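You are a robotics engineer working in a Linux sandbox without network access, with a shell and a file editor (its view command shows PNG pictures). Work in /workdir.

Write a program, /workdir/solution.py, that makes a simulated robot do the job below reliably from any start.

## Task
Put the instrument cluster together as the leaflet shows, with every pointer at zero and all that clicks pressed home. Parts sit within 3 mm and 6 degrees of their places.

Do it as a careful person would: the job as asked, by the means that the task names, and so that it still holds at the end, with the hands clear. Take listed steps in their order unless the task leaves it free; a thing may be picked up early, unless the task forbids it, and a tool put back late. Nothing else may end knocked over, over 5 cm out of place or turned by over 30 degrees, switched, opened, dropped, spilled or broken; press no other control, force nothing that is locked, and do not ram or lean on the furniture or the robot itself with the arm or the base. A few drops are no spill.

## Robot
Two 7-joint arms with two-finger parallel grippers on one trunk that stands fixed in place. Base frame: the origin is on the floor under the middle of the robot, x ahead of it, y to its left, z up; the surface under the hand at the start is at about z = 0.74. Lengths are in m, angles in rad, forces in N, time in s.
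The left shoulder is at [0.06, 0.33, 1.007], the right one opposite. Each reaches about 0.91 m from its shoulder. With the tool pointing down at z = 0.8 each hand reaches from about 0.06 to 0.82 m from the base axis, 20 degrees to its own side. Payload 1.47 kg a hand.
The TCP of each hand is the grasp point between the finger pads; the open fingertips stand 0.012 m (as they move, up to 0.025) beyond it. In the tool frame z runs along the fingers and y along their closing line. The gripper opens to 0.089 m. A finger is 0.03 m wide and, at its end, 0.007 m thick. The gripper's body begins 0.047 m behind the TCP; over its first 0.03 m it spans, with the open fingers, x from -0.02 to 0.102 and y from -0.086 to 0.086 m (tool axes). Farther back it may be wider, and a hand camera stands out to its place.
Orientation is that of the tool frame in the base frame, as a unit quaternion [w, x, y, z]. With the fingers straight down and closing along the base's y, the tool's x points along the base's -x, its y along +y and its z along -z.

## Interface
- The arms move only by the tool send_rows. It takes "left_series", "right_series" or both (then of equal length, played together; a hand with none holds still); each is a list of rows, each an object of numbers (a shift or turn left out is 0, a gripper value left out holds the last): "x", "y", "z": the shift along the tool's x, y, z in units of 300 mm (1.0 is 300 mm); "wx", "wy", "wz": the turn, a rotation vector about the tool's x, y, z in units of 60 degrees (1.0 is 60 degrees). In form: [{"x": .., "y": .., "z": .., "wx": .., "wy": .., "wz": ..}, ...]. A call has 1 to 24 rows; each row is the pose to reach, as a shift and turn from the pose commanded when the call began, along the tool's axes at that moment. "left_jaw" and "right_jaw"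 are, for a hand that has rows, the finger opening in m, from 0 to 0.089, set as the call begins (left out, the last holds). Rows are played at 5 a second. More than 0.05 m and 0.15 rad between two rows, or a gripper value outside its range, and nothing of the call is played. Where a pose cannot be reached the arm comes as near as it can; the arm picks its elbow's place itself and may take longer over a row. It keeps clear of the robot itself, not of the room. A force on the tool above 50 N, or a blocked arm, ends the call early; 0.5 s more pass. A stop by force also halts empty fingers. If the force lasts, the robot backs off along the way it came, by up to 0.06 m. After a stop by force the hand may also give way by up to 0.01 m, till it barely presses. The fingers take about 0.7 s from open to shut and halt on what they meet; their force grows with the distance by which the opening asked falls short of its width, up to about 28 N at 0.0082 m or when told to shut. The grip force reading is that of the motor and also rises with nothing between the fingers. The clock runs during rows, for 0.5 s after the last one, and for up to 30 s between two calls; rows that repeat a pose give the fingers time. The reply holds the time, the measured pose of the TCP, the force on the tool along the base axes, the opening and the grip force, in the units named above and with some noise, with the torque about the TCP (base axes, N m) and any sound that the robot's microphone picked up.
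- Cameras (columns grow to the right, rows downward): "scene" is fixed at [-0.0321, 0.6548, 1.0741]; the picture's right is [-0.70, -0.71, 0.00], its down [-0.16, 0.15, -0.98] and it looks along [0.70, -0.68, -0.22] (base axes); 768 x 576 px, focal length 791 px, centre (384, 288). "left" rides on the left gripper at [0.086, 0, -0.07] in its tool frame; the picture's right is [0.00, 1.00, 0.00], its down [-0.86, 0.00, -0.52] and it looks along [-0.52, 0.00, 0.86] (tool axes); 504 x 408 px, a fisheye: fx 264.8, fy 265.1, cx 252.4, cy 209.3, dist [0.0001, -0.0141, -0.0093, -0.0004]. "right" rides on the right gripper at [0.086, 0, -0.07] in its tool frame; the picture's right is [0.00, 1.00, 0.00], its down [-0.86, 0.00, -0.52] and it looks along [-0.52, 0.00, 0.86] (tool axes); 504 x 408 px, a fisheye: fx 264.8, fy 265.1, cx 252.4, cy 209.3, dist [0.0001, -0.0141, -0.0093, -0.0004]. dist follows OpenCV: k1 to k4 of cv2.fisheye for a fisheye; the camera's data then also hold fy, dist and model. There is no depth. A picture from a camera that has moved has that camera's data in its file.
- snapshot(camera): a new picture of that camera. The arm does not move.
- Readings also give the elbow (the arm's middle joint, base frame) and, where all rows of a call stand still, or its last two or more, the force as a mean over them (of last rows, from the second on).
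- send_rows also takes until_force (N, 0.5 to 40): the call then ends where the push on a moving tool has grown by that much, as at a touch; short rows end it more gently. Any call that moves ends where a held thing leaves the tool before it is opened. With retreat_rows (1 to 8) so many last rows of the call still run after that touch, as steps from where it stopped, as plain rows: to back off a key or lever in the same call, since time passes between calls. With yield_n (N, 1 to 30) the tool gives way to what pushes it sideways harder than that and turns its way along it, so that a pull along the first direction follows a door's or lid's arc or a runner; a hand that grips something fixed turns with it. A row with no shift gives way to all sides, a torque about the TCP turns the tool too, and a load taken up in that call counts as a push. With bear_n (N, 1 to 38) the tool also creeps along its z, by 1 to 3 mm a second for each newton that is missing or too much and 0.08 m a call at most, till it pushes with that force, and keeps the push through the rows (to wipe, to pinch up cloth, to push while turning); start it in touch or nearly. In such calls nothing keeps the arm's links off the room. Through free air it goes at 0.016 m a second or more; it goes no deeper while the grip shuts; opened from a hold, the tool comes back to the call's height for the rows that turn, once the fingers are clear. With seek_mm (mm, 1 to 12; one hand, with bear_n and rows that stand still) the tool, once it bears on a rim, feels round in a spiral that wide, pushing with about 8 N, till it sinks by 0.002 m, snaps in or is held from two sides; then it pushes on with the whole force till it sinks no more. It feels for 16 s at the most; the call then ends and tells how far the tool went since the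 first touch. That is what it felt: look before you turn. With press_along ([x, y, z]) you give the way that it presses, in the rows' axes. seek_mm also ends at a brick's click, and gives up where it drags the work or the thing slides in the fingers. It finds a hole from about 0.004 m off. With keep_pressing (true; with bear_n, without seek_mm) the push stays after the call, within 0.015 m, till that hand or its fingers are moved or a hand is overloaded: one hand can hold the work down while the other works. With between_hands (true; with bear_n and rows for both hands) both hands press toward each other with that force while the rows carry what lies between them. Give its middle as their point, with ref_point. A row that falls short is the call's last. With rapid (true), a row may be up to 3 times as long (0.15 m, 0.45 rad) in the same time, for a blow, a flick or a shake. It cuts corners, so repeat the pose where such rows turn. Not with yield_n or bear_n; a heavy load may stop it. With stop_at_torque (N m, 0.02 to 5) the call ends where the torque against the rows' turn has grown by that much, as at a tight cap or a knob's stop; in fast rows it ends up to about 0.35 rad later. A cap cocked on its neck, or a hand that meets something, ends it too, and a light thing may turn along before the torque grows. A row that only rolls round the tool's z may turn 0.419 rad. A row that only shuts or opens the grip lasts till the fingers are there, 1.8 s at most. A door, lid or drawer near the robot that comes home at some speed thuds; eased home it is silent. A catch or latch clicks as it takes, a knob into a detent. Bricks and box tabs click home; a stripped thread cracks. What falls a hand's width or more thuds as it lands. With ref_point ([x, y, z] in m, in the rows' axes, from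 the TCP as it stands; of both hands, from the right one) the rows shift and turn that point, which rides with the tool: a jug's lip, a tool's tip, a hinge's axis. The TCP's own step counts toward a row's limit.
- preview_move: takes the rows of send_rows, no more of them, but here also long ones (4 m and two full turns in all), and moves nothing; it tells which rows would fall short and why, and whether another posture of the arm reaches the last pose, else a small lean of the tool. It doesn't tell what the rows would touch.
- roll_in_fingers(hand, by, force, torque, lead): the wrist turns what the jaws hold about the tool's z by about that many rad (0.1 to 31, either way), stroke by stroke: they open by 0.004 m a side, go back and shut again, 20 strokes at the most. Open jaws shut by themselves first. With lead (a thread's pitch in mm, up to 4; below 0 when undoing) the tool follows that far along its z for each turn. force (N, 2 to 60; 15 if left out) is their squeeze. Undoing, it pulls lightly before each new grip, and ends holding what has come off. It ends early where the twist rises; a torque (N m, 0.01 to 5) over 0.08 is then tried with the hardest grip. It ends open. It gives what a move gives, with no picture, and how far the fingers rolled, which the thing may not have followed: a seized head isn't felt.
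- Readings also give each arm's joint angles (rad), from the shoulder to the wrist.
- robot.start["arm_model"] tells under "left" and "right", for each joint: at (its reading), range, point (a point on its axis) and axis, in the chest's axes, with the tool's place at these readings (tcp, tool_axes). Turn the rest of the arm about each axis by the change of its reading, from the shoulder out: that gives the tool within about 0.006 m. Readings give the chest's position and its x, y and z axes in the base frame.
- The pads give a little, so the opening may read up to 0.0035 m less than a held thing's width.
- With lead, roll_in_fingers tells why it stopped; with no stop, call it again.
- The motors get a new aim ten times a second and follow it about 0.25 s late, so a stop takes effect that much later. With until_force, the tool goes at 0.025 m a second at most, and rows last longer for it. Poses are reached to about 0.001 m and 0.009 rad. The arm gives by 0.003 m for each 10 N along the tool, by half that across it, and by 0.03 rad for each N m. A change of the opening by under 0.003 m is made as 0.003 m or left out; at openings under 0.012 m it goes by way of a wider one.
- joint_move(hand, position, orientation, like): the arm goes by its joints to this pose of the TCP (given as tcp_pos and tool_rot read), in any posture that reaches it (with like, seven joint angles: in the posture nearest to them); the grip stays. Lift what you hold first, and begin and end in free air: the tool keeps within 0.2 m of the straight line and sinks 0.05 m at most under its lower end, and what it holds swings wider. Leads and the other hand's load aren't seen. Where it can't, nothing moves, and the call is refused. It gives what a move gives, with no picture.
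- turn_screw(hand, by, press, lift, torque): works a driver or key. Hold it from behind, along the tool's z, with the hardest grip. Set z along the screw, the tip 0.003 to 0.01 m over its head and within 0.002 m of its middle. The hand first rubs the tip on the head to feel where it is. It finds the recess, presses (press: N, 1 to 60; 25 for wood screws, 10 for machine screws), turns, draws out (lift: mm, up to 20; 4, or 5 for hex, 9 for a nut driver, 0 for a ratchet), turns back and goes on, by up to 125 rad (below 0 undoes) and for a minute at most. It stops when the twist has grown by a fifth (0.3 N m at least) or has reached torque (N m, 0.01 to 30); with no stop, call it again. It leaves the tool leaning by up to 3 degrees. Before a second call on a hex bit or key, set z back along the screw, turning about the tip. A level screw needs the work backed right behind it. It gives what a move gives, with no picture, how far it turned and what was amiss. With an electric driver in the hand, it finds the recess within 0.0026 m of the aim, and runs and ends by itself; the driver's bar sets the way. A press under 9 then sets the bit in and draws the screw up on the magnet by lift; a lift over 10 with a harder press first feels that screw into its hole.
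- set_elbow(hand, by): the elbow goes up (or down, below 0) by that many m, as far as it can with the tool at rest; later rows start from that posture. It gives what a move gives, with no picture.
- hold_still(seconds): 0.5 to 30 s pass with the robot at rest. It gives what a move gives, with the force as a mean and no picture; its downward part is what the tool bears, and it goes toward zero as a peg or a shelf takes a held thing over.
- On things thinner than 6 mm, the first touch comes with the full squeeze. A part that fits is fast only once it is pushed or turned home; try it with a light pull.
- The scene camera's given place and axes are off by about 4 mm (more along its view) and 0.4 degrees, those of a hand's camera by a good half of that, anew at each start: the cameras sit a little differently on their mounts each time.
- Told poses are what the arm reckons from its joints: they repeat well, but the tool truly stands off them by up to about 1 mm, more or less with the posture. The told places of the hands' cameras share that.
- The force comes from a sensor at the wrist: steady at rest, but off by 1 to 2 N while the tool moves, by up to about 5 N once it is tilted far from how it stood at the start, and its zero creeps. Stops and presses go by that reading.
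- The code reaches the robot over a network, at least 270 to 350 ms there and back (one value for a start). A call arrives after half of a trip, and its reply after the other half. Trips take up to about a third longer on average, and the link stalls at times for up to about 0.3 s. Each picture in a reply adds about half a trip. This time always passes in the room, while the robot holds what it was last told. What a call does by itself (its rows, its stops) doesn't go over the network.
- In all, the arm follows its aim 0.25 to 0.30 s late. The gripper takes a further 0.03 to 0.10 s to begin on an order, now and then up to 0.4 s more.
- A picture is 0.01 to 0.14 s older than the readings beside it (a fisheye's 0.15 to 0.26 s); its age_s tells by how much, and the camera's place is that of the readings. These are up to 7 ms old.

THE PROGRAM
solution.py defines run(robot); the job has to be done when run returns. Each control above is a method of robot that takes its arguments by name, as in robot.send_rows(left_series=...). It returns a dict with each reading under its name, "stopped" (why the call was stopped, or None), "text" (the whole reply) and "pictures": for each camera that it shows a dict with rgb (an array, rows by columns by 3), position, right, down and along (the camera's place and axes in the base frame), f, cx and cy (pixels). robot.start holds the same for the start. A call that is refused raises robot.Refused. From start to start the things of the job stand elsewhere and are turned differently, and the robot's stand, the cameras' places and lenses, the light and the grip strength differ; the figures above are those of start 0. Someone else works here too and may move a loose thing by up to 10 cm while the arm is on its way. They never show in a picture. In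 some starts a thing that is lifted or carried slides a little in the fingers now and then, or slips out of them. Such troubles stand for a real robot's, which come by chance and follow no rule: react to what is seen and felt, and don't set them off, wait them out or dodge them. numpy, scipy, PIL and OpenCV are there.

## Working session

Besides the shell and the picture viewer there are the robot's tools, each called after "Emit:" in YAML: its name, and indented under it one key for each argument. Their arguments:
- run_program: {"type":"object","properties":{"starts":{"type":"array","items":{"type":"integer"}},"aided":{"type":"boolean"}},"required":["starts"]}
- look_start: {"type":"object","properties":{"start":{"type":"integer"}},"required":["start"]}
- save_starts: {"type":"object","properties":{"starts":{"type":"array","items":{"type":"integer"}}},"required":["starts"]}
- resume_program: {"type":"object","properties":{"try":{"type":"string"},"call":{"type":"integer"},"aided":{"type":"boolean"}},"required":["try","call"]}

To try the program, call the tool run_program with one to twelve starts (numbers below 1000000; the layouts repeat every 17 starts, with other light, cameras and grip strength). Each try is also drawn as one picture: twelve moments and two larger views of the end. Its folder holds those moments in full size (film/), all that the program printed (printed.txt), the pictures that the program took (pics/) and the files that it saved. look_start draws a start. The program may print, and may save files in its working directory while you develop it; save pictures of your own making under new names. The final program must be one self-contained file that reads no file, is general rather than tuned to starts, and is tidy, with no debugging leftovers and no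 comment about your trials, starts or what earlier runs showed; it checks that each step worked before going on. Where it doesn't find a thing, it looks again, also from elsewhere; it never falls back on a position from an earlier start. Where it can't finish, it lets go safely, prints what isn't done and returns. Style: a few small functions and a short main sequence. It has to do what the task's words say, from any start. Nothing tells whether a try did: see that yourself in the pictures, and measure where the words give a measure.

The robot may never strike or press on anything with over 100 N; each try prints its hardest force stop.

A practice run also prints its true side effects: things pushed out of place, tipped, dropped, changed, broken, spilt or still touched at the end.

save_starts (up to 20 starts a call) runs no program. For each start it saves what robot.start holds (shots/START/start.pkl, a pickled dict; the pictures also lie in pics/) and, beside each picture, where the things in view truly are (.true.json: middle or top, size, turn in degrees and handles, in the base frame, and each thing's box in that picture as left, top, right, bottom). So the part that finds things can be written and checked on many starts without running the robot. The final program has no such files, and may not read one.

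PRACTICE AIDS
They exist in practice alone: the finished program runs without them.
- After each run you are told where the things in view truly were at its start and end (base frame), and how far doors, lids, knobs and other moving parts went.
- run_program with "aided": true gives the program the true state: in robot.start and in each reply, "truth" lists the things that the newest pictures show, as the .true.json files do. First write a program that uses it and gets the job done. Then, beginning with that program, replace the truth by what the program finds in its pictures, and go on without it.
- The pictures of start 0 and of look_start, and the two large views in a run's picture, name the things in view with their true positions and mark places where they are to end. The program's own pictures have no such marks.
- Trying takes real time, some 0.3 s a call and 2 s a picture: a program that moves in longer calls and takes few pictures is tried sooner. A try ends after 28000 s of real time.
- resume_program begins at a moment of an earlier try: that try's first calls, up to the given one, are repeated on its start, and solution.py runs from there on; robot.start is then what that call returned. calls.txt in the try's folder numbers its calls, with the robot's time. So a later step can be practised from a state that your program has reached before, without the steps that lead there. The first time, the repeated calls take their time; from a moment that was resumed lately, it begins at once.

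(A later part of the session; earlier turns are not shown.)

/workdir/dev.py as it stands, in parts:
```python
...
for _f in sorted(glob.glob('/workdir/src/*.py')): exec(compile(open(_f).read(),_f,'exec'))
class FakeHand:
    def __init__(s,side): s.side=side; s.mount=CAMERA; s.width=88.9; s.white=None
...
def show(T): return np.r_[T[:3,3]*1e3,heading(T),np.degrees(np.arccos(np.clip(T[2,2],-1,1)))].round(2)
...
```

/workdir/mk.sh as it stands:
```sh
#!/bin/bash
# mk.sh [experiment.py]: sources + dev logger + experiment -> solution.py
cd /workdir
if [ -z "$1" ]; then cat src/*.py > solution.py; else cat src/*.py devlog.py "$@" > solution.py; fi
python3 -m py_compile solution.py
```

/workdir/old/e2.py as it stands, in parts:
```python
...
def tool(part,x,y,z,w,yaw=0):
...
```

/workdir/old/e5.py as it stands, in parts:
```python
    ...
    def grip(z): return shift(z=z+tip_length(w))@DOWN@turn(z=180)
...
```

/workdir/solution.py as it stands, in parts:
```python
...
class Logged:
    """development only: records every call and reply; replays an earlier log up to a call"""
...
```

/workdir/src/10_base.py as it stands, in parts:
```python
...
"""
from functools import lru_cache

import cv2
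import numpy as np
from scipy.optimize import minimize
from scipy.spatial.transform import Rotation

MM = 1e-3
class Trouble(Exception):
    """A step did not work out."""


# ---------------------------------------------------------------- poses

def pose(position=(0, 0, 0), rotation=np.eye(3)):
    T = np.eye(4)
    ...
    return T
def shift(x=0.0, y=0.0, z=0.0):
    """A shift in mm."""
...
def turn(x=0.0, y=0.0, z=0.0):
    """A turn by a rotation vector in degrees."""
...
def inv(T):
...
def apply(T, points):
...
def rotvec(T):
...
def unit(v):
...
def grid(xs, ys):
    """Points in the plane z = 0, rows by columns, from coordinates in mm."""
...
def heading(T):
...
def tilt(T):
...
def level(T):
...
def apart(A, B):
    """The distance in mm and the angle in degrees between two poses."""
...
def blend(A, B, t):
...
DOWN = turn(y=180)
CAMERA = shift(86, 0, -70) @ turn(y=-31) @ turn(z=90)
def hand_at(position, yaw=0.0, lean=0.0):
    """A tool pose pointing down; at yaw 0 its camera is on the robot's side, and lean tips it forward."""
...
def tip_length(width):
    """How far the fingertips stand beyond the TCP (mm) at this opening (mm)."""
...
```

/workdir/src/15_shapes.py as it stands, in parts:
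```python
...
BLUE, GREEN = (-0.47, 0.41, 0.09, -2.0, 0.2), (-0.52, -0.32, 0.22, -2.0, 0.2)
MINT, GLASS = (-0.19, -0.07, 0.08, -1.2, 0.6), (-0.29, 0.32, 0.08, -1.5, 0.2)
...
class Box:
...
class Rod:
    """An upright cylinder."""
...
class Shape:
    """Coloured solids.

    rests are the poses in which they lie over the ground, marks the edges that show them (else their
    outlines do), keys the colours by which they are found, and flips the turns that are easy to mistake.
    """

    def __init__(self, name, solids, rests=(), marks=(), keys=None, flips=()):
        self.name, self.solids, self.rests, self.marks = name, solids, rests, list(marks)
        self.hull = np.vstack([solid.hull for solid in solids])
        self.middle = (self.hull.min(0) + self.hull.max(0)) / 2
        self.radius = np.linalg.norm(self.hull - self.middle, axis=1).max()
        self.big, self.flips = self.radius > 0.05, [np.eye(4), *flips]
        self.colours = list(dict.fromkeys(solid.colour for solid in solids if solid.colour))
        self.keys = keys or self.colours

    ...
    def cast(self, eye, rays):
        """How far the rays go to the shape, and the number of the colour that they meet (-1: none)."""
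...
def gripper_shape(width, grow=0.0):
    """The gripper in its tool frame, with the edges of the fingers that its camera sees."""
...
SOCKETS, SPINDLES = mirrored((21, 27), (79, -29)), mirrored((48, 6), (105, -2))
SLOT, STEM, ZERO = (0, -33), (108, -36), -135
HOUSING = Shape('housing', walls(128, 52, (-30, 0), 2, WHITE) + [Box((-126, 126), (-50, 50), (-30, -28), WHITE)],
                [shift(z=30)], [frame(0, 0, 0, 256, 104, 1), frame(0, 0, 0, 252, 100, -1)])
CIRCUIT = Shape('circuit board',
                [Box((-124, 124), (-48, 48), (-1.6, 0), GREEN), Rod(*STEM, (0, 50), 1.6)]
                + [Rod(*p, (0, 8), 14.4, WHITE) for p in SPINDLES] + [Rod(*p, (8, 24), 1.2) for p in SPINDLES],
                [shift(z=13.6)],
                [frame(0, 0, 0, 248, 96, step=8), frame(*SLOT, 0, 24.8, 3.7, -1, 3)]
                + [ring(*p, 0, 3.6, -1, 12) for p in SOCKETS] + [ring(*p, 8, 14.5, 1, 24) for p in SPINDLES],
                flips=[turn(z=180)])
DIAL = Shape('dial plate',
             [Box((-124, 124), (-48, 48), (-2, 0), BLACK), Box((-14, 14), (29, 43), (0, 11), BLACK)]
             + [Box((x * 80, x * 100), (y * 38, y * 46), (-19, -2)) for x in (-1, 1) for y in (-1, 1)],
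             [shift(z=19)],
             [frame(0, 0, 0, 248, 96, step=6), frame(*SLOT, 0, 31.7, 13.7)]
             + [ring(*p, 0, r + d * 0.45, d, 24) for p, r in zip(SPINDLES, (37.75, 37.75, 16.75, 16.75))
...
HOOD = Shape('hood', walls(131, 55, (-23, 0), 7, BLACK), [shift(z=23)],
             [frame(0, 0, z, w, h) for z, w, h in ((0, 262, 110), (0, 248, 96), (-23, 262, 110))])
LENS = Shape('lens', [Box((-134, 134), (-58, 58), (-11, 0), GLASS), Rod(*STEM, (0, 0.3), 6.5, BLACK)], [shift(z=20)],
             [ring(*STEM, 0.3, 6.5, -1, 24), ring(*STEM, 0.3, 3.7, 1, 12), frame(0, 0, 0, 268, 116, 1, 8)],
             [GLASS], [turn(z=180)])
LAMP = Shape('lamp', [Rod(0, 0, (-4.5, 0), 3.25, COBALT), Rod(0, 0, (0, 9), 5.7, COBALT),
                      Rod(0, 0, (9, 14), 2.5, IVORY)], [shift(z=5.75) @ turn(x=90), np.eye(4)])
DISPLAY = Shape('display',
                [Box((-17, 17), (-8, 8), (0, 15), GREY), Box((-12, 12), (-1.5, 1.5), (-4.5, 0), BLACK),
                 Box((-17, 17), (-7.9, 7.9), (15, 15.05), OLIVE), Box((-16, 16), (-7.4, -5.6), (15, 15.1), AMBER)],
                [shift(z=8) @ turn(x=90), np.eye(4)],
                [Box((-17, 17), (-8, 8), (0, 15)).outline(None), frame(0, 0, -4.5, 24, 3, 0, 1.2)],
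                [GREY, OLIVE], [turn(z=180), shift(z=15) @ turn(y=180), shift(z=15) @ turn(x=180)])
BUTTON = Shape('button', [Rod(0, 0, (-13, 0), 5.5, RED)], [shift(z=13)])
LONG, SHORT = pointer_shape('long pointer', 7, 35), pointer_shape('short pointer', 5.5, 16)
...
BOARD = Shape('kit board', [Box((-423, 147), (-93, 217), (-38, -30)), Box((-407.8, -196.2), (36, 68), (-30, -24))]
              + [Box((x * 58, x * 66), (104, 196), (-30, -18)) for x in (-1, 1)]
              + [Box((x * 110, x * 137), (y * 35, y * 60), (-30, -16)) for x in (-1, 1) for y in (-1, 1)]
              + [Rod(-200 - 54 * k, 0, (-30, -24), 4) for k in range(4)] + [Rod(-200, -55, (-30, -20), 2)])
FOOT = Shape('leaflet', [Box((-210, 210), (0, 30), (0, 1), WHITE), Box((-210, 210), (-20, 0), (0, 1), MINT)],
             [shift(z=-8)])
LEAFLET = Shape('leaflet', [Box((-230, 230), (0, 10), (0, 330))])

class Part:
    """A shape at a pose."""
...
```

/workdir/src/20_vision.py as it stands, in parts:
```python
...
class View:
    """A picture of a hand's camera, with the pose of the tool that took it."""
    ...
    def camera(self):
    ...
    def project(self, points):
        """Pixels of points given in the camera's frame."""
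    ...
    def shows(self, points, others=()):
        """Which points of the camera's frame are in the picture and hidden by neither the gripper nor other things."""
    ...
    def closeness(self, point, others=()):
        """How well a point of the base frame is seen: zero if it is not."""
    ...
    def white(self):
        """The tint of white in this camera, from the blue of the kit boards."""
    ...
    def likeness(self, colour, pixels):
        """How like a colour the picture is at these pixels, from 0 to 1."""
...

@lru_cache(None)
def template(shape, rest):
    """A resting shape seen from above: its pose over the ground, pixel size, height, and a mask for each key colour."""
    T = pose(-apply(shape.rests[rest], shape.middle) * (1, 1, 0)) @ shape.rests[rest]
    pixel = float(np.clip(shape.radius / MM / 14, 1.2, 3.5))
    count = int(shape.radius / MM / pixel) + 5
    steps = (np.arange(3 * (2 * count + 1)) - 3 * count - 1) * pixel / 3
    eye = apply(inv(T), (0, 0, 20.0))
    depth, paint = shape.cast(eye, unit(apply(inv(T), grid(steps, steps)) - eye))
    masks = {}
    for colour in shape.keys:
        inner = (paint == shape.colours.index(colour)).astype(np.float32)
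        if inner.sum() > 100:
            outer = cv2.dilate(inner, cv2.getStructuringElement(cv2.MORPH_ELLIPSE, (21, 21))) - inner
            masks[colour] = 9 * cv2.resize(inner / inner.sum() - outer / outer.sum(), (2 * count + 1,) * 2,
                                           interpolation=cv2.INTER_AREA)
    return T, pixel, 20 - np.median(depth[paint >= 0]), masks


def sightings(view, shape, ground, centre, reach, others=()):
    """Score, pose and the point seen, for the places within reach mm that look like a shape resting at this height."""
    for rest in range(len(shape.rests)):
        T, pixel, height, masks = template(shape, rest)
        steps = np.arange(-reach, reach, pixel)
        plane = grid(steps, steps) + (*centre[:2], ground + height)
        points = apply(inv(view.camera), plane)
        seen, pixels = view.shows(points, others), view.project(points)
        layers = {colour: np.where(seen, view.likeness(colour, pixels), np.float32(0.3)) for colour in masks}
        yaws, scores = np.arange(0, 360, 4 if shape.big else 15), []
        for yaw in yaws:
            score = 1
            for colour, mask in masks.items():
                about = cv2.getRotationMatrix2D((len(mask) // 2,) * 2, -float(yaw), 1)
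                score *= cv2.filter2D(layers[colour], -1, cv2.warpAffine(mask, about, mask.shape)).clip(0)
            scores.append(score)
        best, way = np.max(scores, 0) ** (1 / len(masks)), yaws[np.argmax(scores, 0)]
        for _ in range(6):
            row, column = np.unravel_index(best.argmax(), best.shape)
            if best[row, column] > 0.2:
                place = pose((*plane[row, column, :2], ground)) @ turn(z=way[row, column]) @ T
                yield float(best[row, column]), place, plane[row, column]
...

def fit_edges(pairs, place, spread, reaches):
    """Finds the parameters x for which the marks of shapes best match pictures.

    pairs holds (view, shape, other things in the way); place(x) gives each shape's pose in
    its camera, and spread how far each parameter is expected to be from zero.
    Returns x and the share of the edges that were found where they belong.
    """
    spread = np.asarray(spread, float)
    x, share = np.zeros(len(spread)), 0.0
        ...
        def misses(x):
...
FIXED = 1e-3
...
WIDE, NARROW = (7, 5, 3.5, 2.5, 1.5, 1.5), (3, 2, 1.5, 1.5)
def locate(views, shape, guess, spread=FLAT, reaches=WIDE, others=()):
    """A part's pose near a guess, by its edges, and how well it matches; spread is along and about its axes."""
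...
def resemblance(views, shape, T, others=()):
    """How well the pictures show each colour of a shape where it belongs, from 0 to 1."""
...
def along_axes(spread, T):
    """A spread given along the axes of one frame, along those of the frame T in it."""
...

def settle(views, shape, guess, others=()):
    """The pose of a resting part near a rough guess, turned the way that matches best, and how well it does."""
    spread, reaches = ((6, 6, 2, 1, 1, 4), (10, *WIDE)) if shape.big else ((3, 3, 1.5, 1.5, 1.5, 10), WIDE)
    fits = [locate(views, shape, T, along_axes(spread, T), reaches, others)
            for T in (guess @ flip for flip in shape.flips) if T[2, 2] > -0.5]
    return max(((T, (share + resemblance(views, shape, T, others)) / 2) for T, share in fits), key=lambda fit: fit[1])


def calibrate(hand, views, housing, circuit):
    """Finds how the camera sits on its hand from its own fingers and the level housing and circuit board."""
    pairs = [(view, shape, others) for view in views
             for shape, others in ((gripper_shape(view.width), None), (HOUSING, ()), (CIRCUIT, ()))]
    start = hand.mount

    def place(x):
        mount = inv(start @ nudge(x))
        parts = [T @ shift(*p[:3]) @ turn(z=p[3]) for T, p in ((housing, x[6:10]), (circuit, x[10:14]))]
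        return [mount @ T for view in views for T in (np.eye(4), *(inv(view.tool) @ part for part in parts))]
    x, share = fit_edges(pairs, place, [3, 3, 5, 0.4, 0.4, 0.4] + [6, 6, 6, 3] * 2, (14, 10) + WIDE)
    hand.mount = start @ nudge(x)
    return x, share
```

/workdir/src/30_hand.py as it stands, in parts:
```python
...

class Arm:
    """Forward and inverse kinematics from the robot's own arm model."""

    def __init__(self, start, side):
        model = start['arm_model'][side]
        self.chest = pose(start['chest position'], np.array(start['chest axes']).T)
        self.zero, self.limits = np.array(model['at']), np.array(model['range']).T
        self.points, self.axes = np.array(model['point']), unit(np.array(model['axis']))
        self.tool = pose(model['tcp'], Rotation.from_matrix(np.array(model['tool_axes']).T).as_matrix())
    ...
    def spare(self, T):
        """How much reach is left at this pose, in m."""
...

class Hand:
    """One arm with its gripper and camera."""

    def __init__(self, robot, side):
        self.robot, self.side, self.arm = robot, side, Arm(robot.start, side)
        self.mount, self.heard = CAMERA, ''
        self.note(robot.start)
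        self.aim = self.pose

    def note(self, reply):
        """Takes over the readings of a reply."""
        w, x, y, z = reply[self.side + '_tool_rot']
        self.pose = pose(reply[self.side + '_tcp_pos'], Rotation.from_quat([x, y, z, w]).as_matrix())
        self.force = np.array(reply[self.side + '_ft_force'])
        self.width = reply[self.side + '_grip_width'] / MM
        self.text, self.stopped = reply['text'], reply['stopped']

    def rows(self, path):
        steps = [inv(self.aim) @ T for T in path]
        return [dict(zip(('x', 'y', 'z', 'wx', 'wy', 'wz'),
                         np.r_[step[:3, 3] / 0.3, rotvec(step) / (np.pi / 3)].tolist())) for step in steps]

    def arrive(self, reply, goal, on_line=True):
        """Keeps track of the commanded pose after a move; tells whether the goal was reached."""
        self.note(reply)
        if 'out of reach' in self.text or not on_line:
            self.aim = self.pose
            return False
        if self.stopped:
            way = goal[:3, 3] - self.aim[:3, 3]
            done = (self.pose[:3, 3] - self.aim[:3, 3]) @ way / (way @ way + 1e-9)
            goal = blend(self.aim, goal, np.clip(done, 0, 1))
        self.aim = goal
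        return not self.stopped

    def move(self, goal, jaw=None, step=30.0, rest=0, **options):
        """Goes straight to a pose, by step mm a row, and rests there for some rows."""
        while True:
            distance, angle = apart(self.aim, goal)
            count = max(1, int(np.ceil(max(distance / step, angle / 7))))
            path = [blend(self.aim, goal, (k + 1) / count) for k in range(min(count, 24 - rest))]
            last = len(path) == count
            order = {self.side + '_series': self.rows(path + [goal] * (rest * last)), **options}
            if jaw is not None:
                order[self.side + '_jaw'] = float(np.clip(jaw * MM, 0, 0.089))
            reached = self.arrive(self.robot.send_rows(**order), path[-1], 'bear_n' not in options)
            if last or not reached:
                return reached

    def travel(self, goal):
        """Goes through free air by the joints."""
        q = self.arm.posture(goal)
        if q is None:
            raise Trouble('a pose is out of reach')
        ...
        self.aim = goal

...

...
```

```bash
cd /workdir && python3 - <<'EOF'
s=open('src/10_base.py').read()
s=s.replace("from functools import lru_cache\n","from collections import namedtuple\nfrom functools import lru_cache\n").replace("from scipy.optimize import minimize\n","")
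s+='''

def pinch(width, depth, yaw=0.0, offset=0.0, lean=0.0):
    """A tool pose that grips the origin, offset mm toward the camera and depth mm over the fingers' lowest corner."""
    a = np.radians(lean)
    beyond = (depth - (15.5 - np.sign(lean) * offset) * abs(np.sin(a))) / np.cos(a)
    return hand_at((0, 0, 0), yaw, lean) @ shift(-offset, 0, beyond - tip_length(width))
'''
open('src/10_base.py','w').write(s)

s=open('src/15_shapes.py').read()
s=s.replace("keys=None, flips=()):\n        self.name, self.solids, self.rests, self.marks = name, solids, rests, list(marks)","keys=None, flips=(), tips=0.01):\n        self.name, self.solids, self.rests, self.marks, self.tips = name, solids, rests, list(marks), tips")
s=s.replace("and flips the turns that are easy to mistake.\n","flips the turns that are easy to mistake,\n    and tips the degrees by which they may lie aslant.\n")
s=s.replace("flips=[turn(z=180)])","flips=[turn(z=180)], tips=1)")
s=s.replace("(-23, 262, 110))])","(-23, 262, 110))], tips=2)")
s=s.replace("shift(z=15) @ turn(x=180)])","shift(z=15) @ turn(x=180)], 3)")
s=s.replace("Rod(-200 - 54 * k, 0, (-30, -24), 4)","Rod(-200 - 54 * k, 0, (-30, -24), 7)")
s=s.replace("Box((-230, 230), (0, 10), (0, 330))","Box((-290, 290), (0, 10), (0, 330))")
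open('src/15_shapes.py','w').write(s)

s=open('src/20_vision.py').read()
a=s.index('@lru_cache'); b=s.index('def fit_edges')
s=s[:a]+'''@lru_cache(None)
def template(shape, rest):
    """A resting shape seen from above: its pose over the ground, pixel size, height, and its colours' masks by yaw."""
    T = pose(-apply(shape.rests[rest], shape.middle) * (1, 1, 0)) @ shape.rests[rest]
    pixel = float(np.clip(shape.radius / MM / 14, 1.2, 3.5))
    count = int(shape.radius / MM / pixel) + 5
    steps = (np.arange(3 * (2 * count + 1)) - 3 * count - 1) * pixel / 3
    eye = apply(inv(T), (0, 0, 20.0))
    depth, paint = shape.cast(eye, unit(apply(inv(T), grid(steps, steps)) - eye))
    masks, turned = {}, {}
    for colour in shape.keys:
        inner = (paint == shape.colours.index(colour)).astype(np.float32)
        if inner.sum() > 100:
            outer = cv2.dilate(inner, cv2.getStructuringElement(cv2.MORPH_ELLIPSE, (21, 21))) - inner
            masks[colour] = 9 * cv2.resize(inner / inner.sum() - outer / outer.sum(), (2 * count + 1,) * 2,
                                           interpolation=cv2.INTER_AREA)
    for yaw in range(0, 360, 3 if shape.big else 15):
        about = cv2.getRotationMatrix2D((count, count), -yaw, 1)
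        new = np.array([cv2.warpAffine(mask, about, mask.shape) for mask in masks.values()])
        if all(np.abs(new - old).sum() > 0.13 * np.abs(new).sum() for old in turned.values()):
            turned[yaw] = new
    return T, pixel, 20 - np.median(depth[paint >= 0]), list(masks), turned


def sightings(view, shape, ground, centre, reach, others=()):
    """Score, pose and the point seen, for the places within reach mm that look like a shape resting at this height."""
    for rest in range(len(shape.rests)):
        T, pixel, height, colours, turned = template(shape, rest)
        steps = np.arange(-reach, reach, pixel)
        plane = grid(steps, steps) + (*centre[:2], ground + height)
        points = apply(inv(view.camera), plane)
        seen, pixels = view.shows(points, others), view.project(points)
        layers = [np.where(seen, view.likeness(colour, pixels), np.float32(0.3)) for colour in colours]
        scores = [np.prod([cv2.filter2D(layer, -1, mask).clip(0) for layer, mask in zip(layers, masks)], 0)
                  for masks in turned.values()]
        best, yaws = np.max(scores, 0) ** (1 / len(colours)), np.array(list(turned))[np.argmax(scores, 0)]
        for _ in range(6):
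            row, column = np.unravel_index(best.argmax(), best.shape)
            if best[row, column] > 0.2:
                place = pose((*plane[row, column, :2], ground)) @ turn(z=yaws[row, column]) @ T
                yield float(best[row, column]), place, plane[row, column]
            cv2.circle(best, (int(column), int(row)), int(shape.radius / MM / pixel), -1, -1)


'''+s[b:]
a=s.index('def settle'); b=s.index('def calibrate')
s=s[:a]+'''def settle(views, shape, guess, others=()):
    """The pose of a resting part near a rough guess, turned the way that matches best, and how well it does."""
    spread = (6, 6, 2, shape.tips, shape.tips, 4) if shape.big else (3, 3, 1.5, shape.tips, shape.tips, 10)
    fits = [locate(views, shape, T, along_axes(spread, T), (10, *WIDE) if shape.big else WIDE, others)
            for T in (guess @ flip for flip in shape.flips) if T[2, 2] > -0.5]
    return max(((T, (share + resemblance(views, shape, T, others)) / 2) for T, share in fits), key=lambda fit: fit[1])


'''+s[b:]
open('src/20_vision.py','w').write(s)

s=open('src/30_hand.py').read()
s=s[:s.index('class Hand:')]+'''class Hand:
    """One arm with its gripper and camera; load is the part that it holds, and grip the tool's pose on that part."""

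    def __init__(self, robot, side):
        self.robot, self.side, self.arm = robot, side, Arm(robot.start, side)
        self.mount, self.white, self.snaps = CAMERA, None, 0
        self.load, self.grip, self.held = None, None, 0.0
        self.note(robot.start)
        self.aim = self.pose

    def note(self, reply):
        """Takes over the readings of a reply."""
        w, x, y, z = reply[self.side + '_tool_rot']
        self.pose = pose(reply[self.side + '_tcp_pos'], Rotation.from_quat([x, y, z, w]).as_matrix())
        self.force = np.array(reply[self.side + '_ft_force'])
        self.joints = np.array(reply[self.side + '_joint angles'])
        self.width = reply[self.side + '_grip_width'] / MM
        self.snaps += (reply.get('heard') or '').count('snap')
        if self.load:
            self.load.pose = self.pose @ inv(self.grip)

    def rows(self, path):
        steps = [inv(self.aim) @ T for T in path]
        return [dict(zip(('x', 'y', 'z', 'wx', 'wy', 'wz'),
                         np.r_[step[:3, 3] / 0.3, rotvec(step) / (np.pi / 3)].tolist())) for step in steps]

    def path(self, goals, step):
        path = [self.aim]
        for goal in goals:
            start, (distance, angle) = path[-1], apart(path[-1], goal)
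            count = max(1, int(np.ceil(max(distance / step, angle / 8))))
            path += [blend(start, goal, (k + 1) / count) for k in range(count)]
        return path[1:]

    def arrive(self, reply, goal, straight=True):
        """Keeps track of the commanded pose and the load after a move; tells whether the goal was reached."""
        self.note(reply)
        cut = bool(reply['stopped']) or 'out of reach' in reply['text']
        if cut and straight and 'out of reach' not in reply['text']:
            way = goal[:3, 3] - self.aim[:3, 3]
            done = (self.pose[:3, 3] - self.aim[:3, 3]) @ way / (way @ way + 1e-9)
            self.aim = blend(self.aim, goal, np.clip(done, 0, 1))
        else:
            self.aim = self.pose if cut else goal
        if self.load and self.width < self.held - 3:
            name, self.load = self.load.shape.name, None
            raise Trouble(f'the {name} left the fingers')
        return not cut

    def move(self, *goals, jaw=None, step=40.0, rest=1, **options):
        """Goes straight through poses, by step mm a row, and rests at the last for some rows."""
        path = self.path(goals, step) + [goals[-1]] * rest
        if jaw is not None:
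            options[self.side + '_jaw'] = float(np.clip(jaw * MM, 0, 0.089))
        for first in range(0, len(path), 24):
            rows = path[first:first + 24]
            reply = self.robot.send_rows(**{self.side + '_series': self.rows(rows)}, **options)
            if not self.arrive(reply, rows[-1], len(goals) == 1):
                return False
        return True

    def within_reach(self, T):
        """The pose, drawn toward the shoulder as far as is needed."""
        inward = unit((self.arm.shoulder - T[:3, 3]) * (1, 1, 0))
        return pose(inward * 1.1 * max(0.0, 0.012 - self.arm.spare(T))) @ T

    def raised(self, T):
        return self.within_reach(pose((0, 0, max(0.0, CRUISE - T[2, 3]))) @ T)

    def go(self, goal, jaw=None):
        """Goes through free air: up, across and down, and by the joints where the wrist has to turn far."""
        distance, angle = apart(self.aim, goal)
        way = [self.raised(self.aim), self.raised(goal)] if distance > 100 or angle > 25 else []
        posture = self.arm.posture(way[-1] if way else goal)
        if posture is None:
            raise Trouble('a pose is out of reach')
        if np.abs(posture - self.joints)[4:].max() < 1.3 and self.move(*way, goal, jaw=jaw):
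            return
        if self.aim[2, 3] < CRUISE - MM:
            self.move(self.raised(self.aim), rest=0)
        over = self.raised(goal)
        x, y, z, w = Rotation.from_matrix(over[:3, :3]).as_quat()
        self.arrive(self.robot.joint_move(hand=self.side, position=over[:3, 3].tolist(), orientation=[w, x, y, z],
                                          like=posture.tolist()), over, False)
        if not self.move(goal, jaw=jaw):
            raise Trouble('the arm did not get through')

    def lower(self, goal, start, end=0.0, force=2.0):
        """Comes along the tool's z from start mm before a pose to end mm beyond it, or to a touch.

        It makes up for the joints' lag on the way, and returns how far beyond the pose it got.
        """
        lag = np.zeros(2)
        for z, step in ((-start - 3, 5), (-start, 3), (end, 2)):
            if not self.move(goal @ shift(*lag, z), step=step, until_force=force if z == end else 4):
                break
            lag -= (inv(goal) @ self.pose)[:2, 3] / MM
        return (inv(goal) @ self.pose)[2, 3] / MM

    def press(self, force):
        """Pushes down, and a little toward the shoulder, since the arm gives way outward."""
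        way = 0.4 * unit((self.arm.shoulder - self.aim[:3, 3]) * (1, 1, 0)) - (0, 0, 1)
        start, height = self.aim, self.pose[2, 3]
        self.move(pose(way * (force + 3) * MM) @ start, step=1.7, rest=0, until_force=force)
        self.move(pose((0, 0, self.pose[2, 3] - height)) @ start, step=5)

    def take(self, part, grip, width):
        """Shuts the fingers on a part and checks that they hold it; they centre it, but leave it as deep as it was."""
        x, _, z = (inv(part.pose @ grip) @ self.pose)[:3, 3] / MM
        self.move(self.aim, jaw=0)
        if abs(self.width - width) > 1 + 0.1 * width:
            raise Trouble(f'the fingers missed the {part.shape.name}')
        self.load, self.grip, self.held = part, grip @ shift(x, 0, z), self.width

    def release(self, back, wider=5.0):
        self.load = None
        self.move(self.aim, jaw=self.width + wider)
        self.move(self.within_reach(self.aim @ shift(z=-back)), step=15)

    def look(self):
        reply = self.robot.snapshot(camera=self.side)
        self.snaps += (reply.get('heard') or '').count('snap')
        return View(reply['pictures'][self.side], self)

    def measure_load(self, view, spread):
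        """Corrects the grip from a picture; the spread is given along the tool's axes."""
        T, share = locate([view], self.load.shape, view.tool @ inv(self.grip), along_axes(spread, inv(self.grip)))
        note('in hand', self.load.shape.name, share, inv(view.tool) @ T @ self.grip)
        self.load.pose, self.grip = T, inv(T) @ view.tool

    def lookout(self, x, y, z):
        """A pose from which the camera at this point looks down, the gripper being on the robot's side of it."""
        return self.within_reach(hand_at((x, y, z), 180, -20) @ shift(-86, 0, 70))
'''
s=s.replace("class Arm:","CRUISE = 0.9\n\n\nclass Arm:")
open('src/30_hand.py','w').write(s)
EOF
cat > src/40_bench.py <<'EOF'


# ---------------------------------------------------------------- the bench

Plan = namedtuple('Plan', 'hand grip width opening cost')
KIT = {CIRCUIT: 1, DIAL: 1, HOOD: 1, LENS: 1, LAMP: 4, LONG: 2, SHORT: 2, BUTTON: 1, DISPLAY: 1}


class Bench:
    """The two hands and what is known of the things before them."""

    def __init__(self, robot):
        self.left, self.right = self.hands = Hand(robot, 'left'), Hand(robot, 'right')
        self.fixed, self.loose, self.views, self.level = [], [], [], 0.748

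    def things(self, *but):
        return [part for part in self.fixed + self.loose if part not in but]

    def fitted(self, shape):
        return [part for part in self.fixed if part.shape is shape]

    def fix(self, part):
        self.loose.remove(part)
        self.fixed.append(part)

    def use(self, hand):
        """Parks the other hand at its side."""
        other = self.right if hand is self.left else self.left
        if other.arm.sense * other.aim[1, 3] < 0.44 or other.aim[2, 3] < CRUISE - MM:
            other.go(other.lookout(0.45, 0.5 * other.arm.sense, 1.04))
        return hand

    def drop(self, points, things):
        """The points moved up or down to the surface of the table or of the things on it."""
        centre = points.reshape(-1, 3).mean(0)
        reach, eye = np.linalg.norm((points - centre)[..., :2], axis=-1).max(), np.array([*centre[:2], 50.0])
        heights, rays = np.full(points.shape[:-1], self.level - 8 * MM), unit(points - eye)
        for part in things:
            if np.linalg.norm((part.middle - centre)[:2]) < reach + part.shape.radius:
                depth = part.shape.cast(apply(inv(part.pose), eye), rays @ part.pose[:3, :3])[0]
                heights = np.maximum(heights, eye[2] + depth * rays[..., 2])
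        return np.concatenate([points[..., :2], heights[..., None]], -1)

    def candidates(self, view, shape, others, area):
        """Score and rough pose of what looks like a shape, on the kit board and table or in an area (centre, mm)."""
        eye = view.camera[:3, 3]
        centre, reach = area or ([*(eye + 0.2 * view.camera[:3, 2])[:2], self.level], 400 if shape.big else 240)
        for score, T, point in sightings(view, shape, centre[2], centre, reach, others):
            if not (area or shape.big):
                under = (T[:3, 3] if tilt(T) < 30 else point) + grid(*[np.array([-2.0, 0, 2])] * 2)
                rise = np.median(self.drop(under, self.fitted(BOARD))[..., 2]) - self.level
                T = pose((point - eye) / (point - eye)[2] * rise) @ T
            yield score * min(1.0, 0.8 + 0.05 * view.closeness(point)), Part(shape, T)

    def search(self, views, shape, but=None, area=None):
        """The parts of this shape that the pictures show and that are not known yet, best first."""
        others, tried, found, parts = self.things(but), [], [], []
        known = [part for part in others if not (part.shape.big or shape.big)]
        for score, rough in sorted((item for view in views for item in self.candidates(view, shape, others, area)),
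                                   key=lambda item: -item[0]):
            if len(tried) < 12 and not any(rough.overlaps(part, 0.4) and rough.upright == part.upright for part in tried):
                tried.append(rough)
                nearest = sorted(views, key=lambda view: -view.closeness(rough.middle, others))[:3]
                T, quality = settle(nearest, shape, rough.pose, others)
                found.append((np.sqrt(score * quality), Part(shape, T)))
        for merit, part in sorted(found, key=lambda item: -item[0]):
            if merit > 0.44 and not any(part.overlaps(other, 0.8) for other in parts + known):
                note('found', shape.name, merit, part.pose)
                parts.append(part)
        return parts

    def survey(self, thorough):
        """Looks over the bench and lists the loose parts anew; if thorough, from more places and on the plates too."""
        x, y, _ = self.fitted(HOUSING)[0].middle
        places = {self.right: [(0.45, -0.4), (0.68, -0.4)],
                  self.left: [(x + i, y + j) for i, j in ((-0.03, 0.36), (0.1, 0.36), (0.23, 0.36), (0.2, 0.11), (-0.03, 0.11))]}
        if thorough:
            places[self.right] += [(x + 0.2, y - 0.12), (x + 0.03, y - 0.05), (x - 0.08, y - 0.12)]
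            places[self.left] += [(x + 0.04, y + 0.02), (x - 0.1, y + 0.25), (x + 0.05, y + 0.5)]
        self.views, self.loose = [], []
        for hand, points in places.items():
            self.use(hand)
            for point in points:
                hand.go(hand.lookout(*point, 0.99 if hand is self.left else 1.04), jaw=89)
                self.views.append(hand.look())
        if not self.fitted(LEAFLET):
            self.find_leaflet()
        for shape, count in KIT.items():
            plates = [(part.pose[:3, 3], 150) for part in self.things() if part.shape in (CIRCUIT, DIAL)]
            for area in [None] + plates * thorough:
                missing = count - sum(part.shape is shape for part in self.things())
                self.loose += self.search(self.views, shape, area=area)[:missing] if missing else []

    def find_leaflet(self):
        housing = self.fitted(HOUSING)[0].pose
        feet = [(score, T) for view in self.views
                for score, T, _ in sightings(view, FOOT, self.level, apply(housing, (0, 0.3, 0)), 400)
                if (inv(housing) @ T)[1, 3] > 0.22 and abs(heading(inv(housing) @ T)) < 45]
        if feet:
            self.fixed.append(Part(LEAFLET, max(feet, key=lambda foot: foot[0])[1] @ turn(x=-35)))

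    def inspect(self, views, part):
        """Measures a loose part anew, and finds it again if it has been moved."""
        T, quality = settle(views, part.shape, part.pose, self.things(part))
        note('inspect', part.shape.name, quality, T)
        if quality < 0.52:
            found = self.search(views, part.shape, part)
            if not found:
                raise Trouble(f'the {part.shape.name} is no longer there')
            T = found[0].pose
        part.pose = T

    def best(self, part, plans, place=None):
        """The plan that is in reach at the part and at its place, keeps the gripper clear and costs least, or None."""
        steps = np.arange(-140, 140, 1.5)
        points = self.drop(apply(part.pose, plans[0].grip[:3, 3]) + grid(steps, steps), self.things(part)).reshape(-1, 3)
        points = points[points[:, 2] > apply(part.pose, part.shape.hull)[:, 2].min() + 0.8 * MM]
        ranked = []
        for plan in plans:
            goals = [T @ plan.grip for T in (part.pose, place) if T is not None]
            if min(plan.hand.arm.spare(shift(z=z) @ goal) for goal in goals for z in (0, 25)) > 0.008:
                gap = gripper_shape(plan.opening).gap(apply(inv(goals[0]), points))
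                if gap > 1.2:
                    ranked.append((plan.cost + 10 / min(gap, 8), plan, goals, gap))
        for _, plan, goals, gap in sorted(ranked, key=lambda item: item[0]):
            if all(plan.hand.arm.posture(goal @ shift(y=y)) is not None for goal in goals for y in (-40, 40)
                   if plan.hand.arm.spare(goal @ shift(y=y)) > 0.008):
                note('plan', plan.hand.side, gap, goals[0])
                return plan
        return None

    def room(self, part, size):
        """Points on bare, flat ground with room for a rectangle of this size (mm along x and y)."""
        steps = np.arange(-500, 500, 5.0)
        points = self.drop(self.fitted(BOARD)[0].middle + grid(steps, steps), self.things(part))
        bare = np.zeros(points.shape[:2], bool)
        for view in self.views:
            near = apply(inv(view.camera), points)
            bare |= view.shows(near) & (sum(view.likeness(colour, view.project(near)) for colour in (BLUE, MINT)) > 0.3)
        footprint = np.ones((size[1] // 5, size[0] // 5), np.uint8)
        return points[sum(cv2.erode((bare & (np.abs(points[..., 2] - height) < MM)).astype(np.uint8), footprint)
                          for height in (self.level, self.level - 8 * MM)) > 0]
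EOF
cat >> src/15_shapes.py <<'EOF'

    def overlaps(self, other, share):
        return np.linalg.norm((self.middle - other.middle)[:2]) < share * max(self.shape.radius, other.shape.radius)
EOF
cat > src/50_handling.py <<'EOF'


# ---------------------------------------------------------------- handling parts

def grips(hands, width, frame, depth, yaws, leans=(0,), offsets=(0,), cost=0.0, play=7.0):
    """Plans for pinching a part at the origin of a level frame on it; a leaning finger holds it near its low corner."""
    return [Plan(hand, frame @ pinch(width, depth, yaw, offset, lean), width, width + play,
                 cost + 2 * rank + 0.3 * abs(lean) + 0.1 * abs(offset))
            for rank, hand in enumerate(hands) for yaw in yaws for lean in leans
            for offset in (offsets if lean == 0 else [np.sign(lean) * 10])]


def pick(bench, part, plans_for, place=None):
    """Looks at a part from near by, takes it by the best of the plans and lifts it; returns the hand and the plan."""
    for _ in range(6):
        plan = bench.best(part, plans_for(bench, part), place)
        if plan is None:
            raise Blocked(f'the {part.shape.name} cannot be reached')
        hand, before, views = bench.use(plan.hand), part.pose, []
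        for side in (-40, 40):
            hand.go(hand.within_reach(shift(z=72) @ before @ plan.grip @ shift(y=side)), jaw=plan.opening)
            views.append(hand.look())
        bench.inspect(views, part)
        again = bench.best(part, plans_for(bench, part), place)
        if again is None or again.hand is not hand or apart(before @ plan.grip, part.pose @ again.grip)[1] > 45:
            continue
        plan, before = again, part.pose
        hand.go(hand.within_reach(before @ plan.grip @ shift(z=-28)), jaw=plan.opening)
        view = hand.look()
        if not still_there(bench, view, part):
            continue
        if hand.lower(part.pose @ plan.grip, 14, force=4) < -2:
            hand.move(hand.within_reach(hand.aim @ shift(z=-40)))
            raise Trouble(f'the fingers met something at the {part.shape.name}')
        hand.take(part, plan.grip, plan.width)
        hand.move(hand.within_reach(shift(z=20) @ hand.aim), step=8, rest=0)
        return hand, plan
    raise Trouble(f'the {part.shape.name} does not keep its place')


def still_there(bench, view, part):
    """Checks a part's pose in a last picture and corrects it a little."""
    spread = along_axes((1, 1, 0.2, FIXED, FIXED, 2), part.pose)
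    T, share = locate([view], part.shape, part.pose, spread, WIDE, bench.things(part))
    quality = (share + resemblance([view], part.shape, T, bench.things(part))) / 2
    note('still', part.shape.name, quality, inv(part.pose) @ T)
    if quality > 0.42 and apart(T, part.pose)[0] < 3:
        part.pose = T
        return True
    return False


def set_down(bench, hand):
    """Lays the load on a free spot, turned so that it is easy to take again."""
    part, housing = hand.load, bench.fitted(HOUSING)[0]
    spots = bench.room(part, (130, 285) if part.shape.big else (90, 90))
    wish = housing.middle + (0.0, 0.3 * hand.arm.sense, 0.0)
    axis = part.pose[:3, 1 if part.shape.big else 2]
    for spot in spots[np.argsort(np.linalg.norm(spots - wish, axis=1))][::7][:40]:
        for direction in (0, 180) if part.shape.big else (-45, 0, -90, 45, 90):
            T = turn(z=direction - np.degrees(np.arctan2(axis[1], axis[0]))) @ part.pose
            hull = apply(T, part.shape.hull)
            goal = pose(spot - [*apply(T, part.shape.middle)[:2], hull[:, 2].min()]) @ T @ hand.grip
            if hand.arm.spare(goal) > 0.03 and hand.arm.posture(goal) is not None:
                hand.go(shift(z=12) @ goal)
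                hand.move(shift(z=-5) @ goal, step=2.5, until_force=2)
                hand.release(50, 8)
                return
    raise Trouble(f'there is no room for the {part.shape.name}')


def lying_frame(part):
    """A level frame on a part that lies on its side, with the part's top toward -y."""
    return turn(z=180 * (part.pose[2, 1] < 0)) @ turn(x=-90)


def lamp_grips(bench, part):
    """A lying lamp is taken by its plug, ready for the other hand; where that fails, anyhow, to lay it elsewhere."""
    if part.upright:
        return grips(bench.hands, 11.5, shift(z=6), 4.5, range(0, 360, 15), (0, -10, -20))
    flat, leans = lying_frame(part), (0, -15, 15, -25, 25, -35, 35)
    body = shift(z=4.7) @ flat
    return (grips([bench.left], 6.5, flat, 4.0, [90], offsets=[16.8], play=9)
            + grips(bench.hands, 11.5, body, 4.3, (90, 270), leans, (0, -10, 10), ROUGH)
            + grips(bench.hands, 11.5, body, 4.3, (65, 115, 245, 295), leans, (0, -9, 9), ROUGH + 4, 10)
            + grips(bench.hands, 18.5, body, 4.3, (0, 180), leans, (0, -10, 10), ROUGH + 6))


def display_grips(bench, part):
    """A lying display is taken by the lower part of its ends, ready for the other hand."""
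    if part.upright:
        return display_top_grips(bench.hands, part)
    flat, leans = lying_frame(part), (0, -15, 15, -25, 25)
    return (grips([bench.left], 34, flat, 5.5, [90], offsets=[9.5])
            + grips(bench.hands, 34, shift(z=7.5) @ flat, 2, (90, 270), leans, (0, -10, 10), ROUGH)
            + grips(bench.hands, 19.5, shift(z=5.25) @ flat, 3, (0, 180), leans, (0, -12, 12), ROUGH + 4))


def display_top_grips(hands, part):
    """The fingers stand a little to the rear, clear of the housing's wall."""
    return grips(hands, 34, shift(0, 5, 12), 4.5, (90, 270))


def hand_over(bench, part):
    """Passes a part from the left hand, which holds its foot, to the right one, which takes it from above."""
    left, right = bench.hands
    meeting = bench.fitted(HOUSING)[0].middle * (1, 1, 0) + (0.03, 0.165, bench.level + 0.1)
    left.go(hand_at(meeting, 90, -60) @ pose(-inv(left.grip)[:3, 3]))
    plans = display_top_grips([right], part) if part.shape is DISPLAY else grips([right], 11.5, shift(z=6), 4.5, (90, 270))
    plan, views = min(plans, key=lambda plan: (part.pose @ plan.grip)[1, 0]), []
    for side in (-35, 35):
        right.go(part.pose @ plan.grip @ shift(0, side, -42), jaw=plan.opening)
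        views.append(right.look())
    holder = [Part(gripper_shape(left.width), left.pose)]
    T, share = locate(views, part.shape, part.pose, (2, 2, 2, *[part.shape.tips] * 3), WIDE, holder)
    note('hand-over', part.shape.name, share, inv(part.pose) @ T)
    if part.shape is DISPLAY and resemblance(views, DISPLAY, T @ turn(z=180), holder) > resemblance(views, DISPLAY, T, holder):
        T = T @ turn(z=180)
        plan = min(plans, key=lambda plan: (T @ plan.grip)[1, 0])
    left.load, part.pose = None, T
    right.move(T @ plan.grip @ shift(z=-24))
    if right.lower(T @ plan.grip, 8, force=3) < -3:
        raise Trouble('the hands did not meet')
    right.take(part, plan.grip, plan.width)
    left.release(60, 9)
    return bench.use(right)


def take_upright(bench, shape, plans_for, place):
    """Takes a lamp or the display so that it hangs upright in a hand."""
    part = find(bench, shape)
    for _ in range(4):
        hand, plan = pick(bench, part, plans_for, place if part.upright else None)
        if part.upright:
            return hand
        if plan.cost < ROUGH:
            return hand_over(bench, part)
        set_down(bench, hand)
    raise Trouble(f'the {shape.name} could not be stood up')


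def feel_in(hand, home, rim, view):
    """Sets the load on its hole or pin; it stands rim mm over its place while it misses.

    A touch beside the hole tells how deep the load is in the fingers, which the picture leaves open.
    """
    snaps = hand.snaps
    error = hand.lower(home @ shift(z=rim) @ hand.grip @ shift(y=4), 3, 4, 1.5)
    sight = apply(inv(view.camera) @ view.tool @ inv(hand.grip), hand.load.shape.middle) @ hand.mount[:3, :3].T
    note('touch', hand.load.shape.name, error, hand.pose)
    hand.grip = hand.grip @ shift(*(sight / sight[2] * error))
    for radius, count in ((0, 1), (0.9, 6), (1.8, 10)):
        for angle in np.arange(count) * 2 * np.pi / count:
            if hand.snaps > snaps:
                return
            hand.move(hand.aim @ shift(z=-6), step=6, rest=0)
            goal = home @ shift(radius * np.cos(angle), radius * np.sin(angle), rim) @ hand.grip
            sunk = hand.lower(goal, 2, rim + 3)
            note('sunk', radius, sunk, inv(goal) @ hand.pose)
            if sunk > 1.4:
                return
    raise Trouble(f'the {hand.load.shape.name} did not go in')


def press_top(hand, top, opening, snaps):
    """Presses with the fingertips on a tool pose that just touches a part, until the part clicks."""
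    hand.go(top @ shift(z=-12), jaw=opening)
    error = hand.lower(top, 3, 6)
    note('top', '', error, top)
    for force in (22, 32):
        if hand.snaps == snaps:
            hand.press(force)
    hand.move(hand.aim @ shift(z=-40))
    if hand.snaps == snaps:
        raise Trouble('there was no click')


def tips_on(tool, point, opening):
    """The tool pose that is turned like this one and has its fingertips on a point."""
    return pose(point, tool[:3, :3]) @ shift(z=-tip_length(opening))


def remeasure(bench, views, part, spread=(2, 2, 1, FIXED, FIXED, 1), hidden_by=()):
    """Measures a part of the cluster as the hand that is to work on it sees it."""
    others = [other for other in bench.fixed if other is not part and other.shape is not BOARD] + list(hidden_by)
    T, share = locate(views, part.shape, part.pose, spread, WIDE, others)
    note('remeasure', part.shape.name, share, inv(part.pose) @ T)
    if share < 0.35:
        raise Trouble(f'the {part.shape.name} is not where it was')
    part.pose = T
    return T


def find(bench, shape):
    """A loose part of this shape; looks again and from elsewhere, and at last under the dial plate."""
    for stage in range(4):
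        parts = [part for part in bench.loose if part.shape is shape]
        if parts:
            return parts[0]
        if stage == 2:
            shift_dial(bench)
        if stage < 3:
            bench.survey(thorough=stage > 0)
    raise Trouble(f'no {shape.name} is to be seen')


def dial_grips(bench, part):
    return grips(bench.hands, 28, shift(0, 36, 6), 4, (90, 270), (0, -10, 10, -20, 20), (0, -5, 5), play=12)


def shift_dial(bench):
    for part in [part for part in bench.loose if part.shape is DIAL]:
        set_down(bench, pick(bench, part, dial_grips)[0])
EOF
cat > src/60_steps.py <<'EOF'


# ---------------------------------------------------------------- the steps

def get_ready(bench):
    """Finds the housing and the circuit board, and with them how each camera sits on its hand."""
    left = bench.use(bench.left)
    for x, y in ((0.62, 0.0), (0.5, 0.15), (0.72, 0.15), (0.52, -0.1)):
        left.go(left.lookout(x, y, 1.04), jaw=89)
        view = left.look()
        left.white = view.white()
        found = [bench.search([view], shape)[:1] for shape in (HOUSING, CIRCUIT) if left.white is not None]
        if found and all(found):
            break
    else:
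        raise Trouble('the housing and the circuit board are not to be seen')
    (housing,), (circuit,) = found
    housing.pose = level(housing.pose) @ turn(z=180 * (housing.pose[0, 1] < 0))
    x, y, _ = housing.middle
    for hand in bench.hands:
        views = []
        for T in (hand.lookout(x + 0.1, y, 0.99), hand_at((x + 0.057, y + 0.02 * hand.arm.sense, 0.9), 70 * hand.arm.sense)):
            bench.use(hand).go(T, jaw=89)
            views.append(hand.look())
        hand.white = views[0].white()
        share = calibrate(hand, views, housing.pose, level(circuit.pose))[1]
        note('calibrated', hand.side, share, inv(CAMERA) @ hand.mount)
        if hand.white is None or share < 0.5:
            raise Trouble('the cameras could not be checked')
        housing.pose = locate(views, HOUSING, housing.pose)[0]
    bench.fixed, bench.loose = [housing, Part(BOARD, housing.pose)], [circuit]
    bench.level = housing.pose[2, 3] - 30 * MM


def lay_in(bench, shape, plans_for, base, height):
    """Lays a big part on its place, height mm over the part that carries it, and checks how it lies."""
    part, housing = find(bench, shape), bench.fitted(HOUSING)[0]
    hand, _ = pick(bench, part, plans_for, base.pose @ shift(z=height))
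    hand.move(hand.raised(hand.aim))
    hand.measure_load(hand.look(), (3, 1, 2, 1, 3, 1))
    hand.go(base.pose @ shift(z=height + 48) @ hand.grip)
    view = hand.look()
    hand.measure_load(view, (3, 1, 2, 1, 3, 1))
    if base is housing:
        remeasure(bench, [view], housing, hidden_by=[part])
    home = base.pose @ shift(z=height)
    sunk = hand.lower(home @ hand.grip, {CIRCUIT: 23, DIAL: 34, HOOD: 8}[shape], 5, 3)
    note('laid', shape.name, sunk, inv(home) @ part.pose)
    if sunk < -2.5:
        raise Trouble(f'the {shape.name} did not go down')
    hand.release(60, 8)
    part.pose, share = locate([hand.look()], shape, home, (2, 2, 2, 1, 1, 1), WIDE, bench.fixed[:1] * (shape is not HOOD))
    note('lies', shape.name, share, inv(home) @ part.pose)
    if share < 0.4 or apart(home, part.pose)[0] > 2.5 or apart(home, part.pose)[1] > 1.2:
        raise Trouble(f'the {shape.name} does not lie right')
    part.pose = level(part.pose)
    bench.fix(part)


def circuit_grips(bench, part):
    return [plan for x, y in SPINDLES[:2]
            for plan in grips(bench.hands[::-1], 29, shift(x, y, 5), 3.8, (90, 270), (0, -8, 8, -14, 14), play=12)]


def fit_circuit(bench):
    lay_in(bench, CIRCUIT, circuit_grips, bench.fitted(HOUSING)[0], -20.5)


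def plug_in(bench, shape, plans_for, place, yaws, top):
    """Puts a lamp or the display into the circuit board and clicks it home."""
    circuit = bench.fitted(CIRCUIT)[0]
    hand = take_upright(bench, shape, plans_for, circuit.pose @ shift(*place))
    part = hand.load
    part.pose = circuit.pose @ shift(*place)
    plan = bench.best(part, [Plan(hand, turn(z=yaw) @ hand.grip, 0, hand.width + 8, 0) for yaw in yaws])
    if plan is None:
        raise Trouble(f'there is no way in for the {shape.name}')
    hand.grip, snaps = plan.grip, hand.snaps
    hand.go(circuit.pose @ shift(*place, 42) @ hand.grip)
    view = hand.look()
    hand.measure_load(view, (1.5, 0.3, 0.5, FIXED, shape.tips, FIXED))
    home = remeasure(bench, [view], circuit, hidden_by=[part]) @ shift(*place)
    feel_in(hand, home, 4.5, view)
    hand.press(19)
    note('pressed', shape.name, hand.snaps - snaps, inv(home) @ part.pose)
    hand.release(25)
    part.pose = home
    if hand.snaps == snaps:
        press_top(hand, tips_on(hand.aim, apply(home, (0, 0, top * MM)), 7), 7, snaps)
    bench.fix(part)


def fit_display(bench):
    plug_in(bench, DISPLAY, display_grips, SLOT, [0], 15)


def fit_lamp(bench):
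    plug_in(bench, LAMP, lamp_grips, SOCKETS[len(bench.fitted(LAMP))], range(0, 360, 10), 9)


def fit_dial(bench):
    """The left hand, which is to fit the pointers, measures the circuit board while it is still in sight."""
    circuit, left, views = bench.fitted(CIRCUIT)[0], bench.use(bench.left), []
    for x in (-50, 50):
        left.go(left.within_reach(circuit.pose @ shift(x, 0, 80) @ hand_at((0, 0, 0), 270)), jaw=89)
        views.append(left.look())
    remeasure(bench, views, circuit)
    lay_in(bench, DIAL, dial_grips, circuit, 19.2)


def pointer_grips(bench, part):
    return grips([bench.left], part.shape.solids[0].r / MM * 2, shift(z=-4), 3, (0, 180), (0, -8, 8))


def fit_pointer(bench):
    """Sets a pointer on its spindle at zero, checks the needle, and clicks it home from above."""
    count = len(bench.fitted(LONG) + bench.fitted(SHORT))
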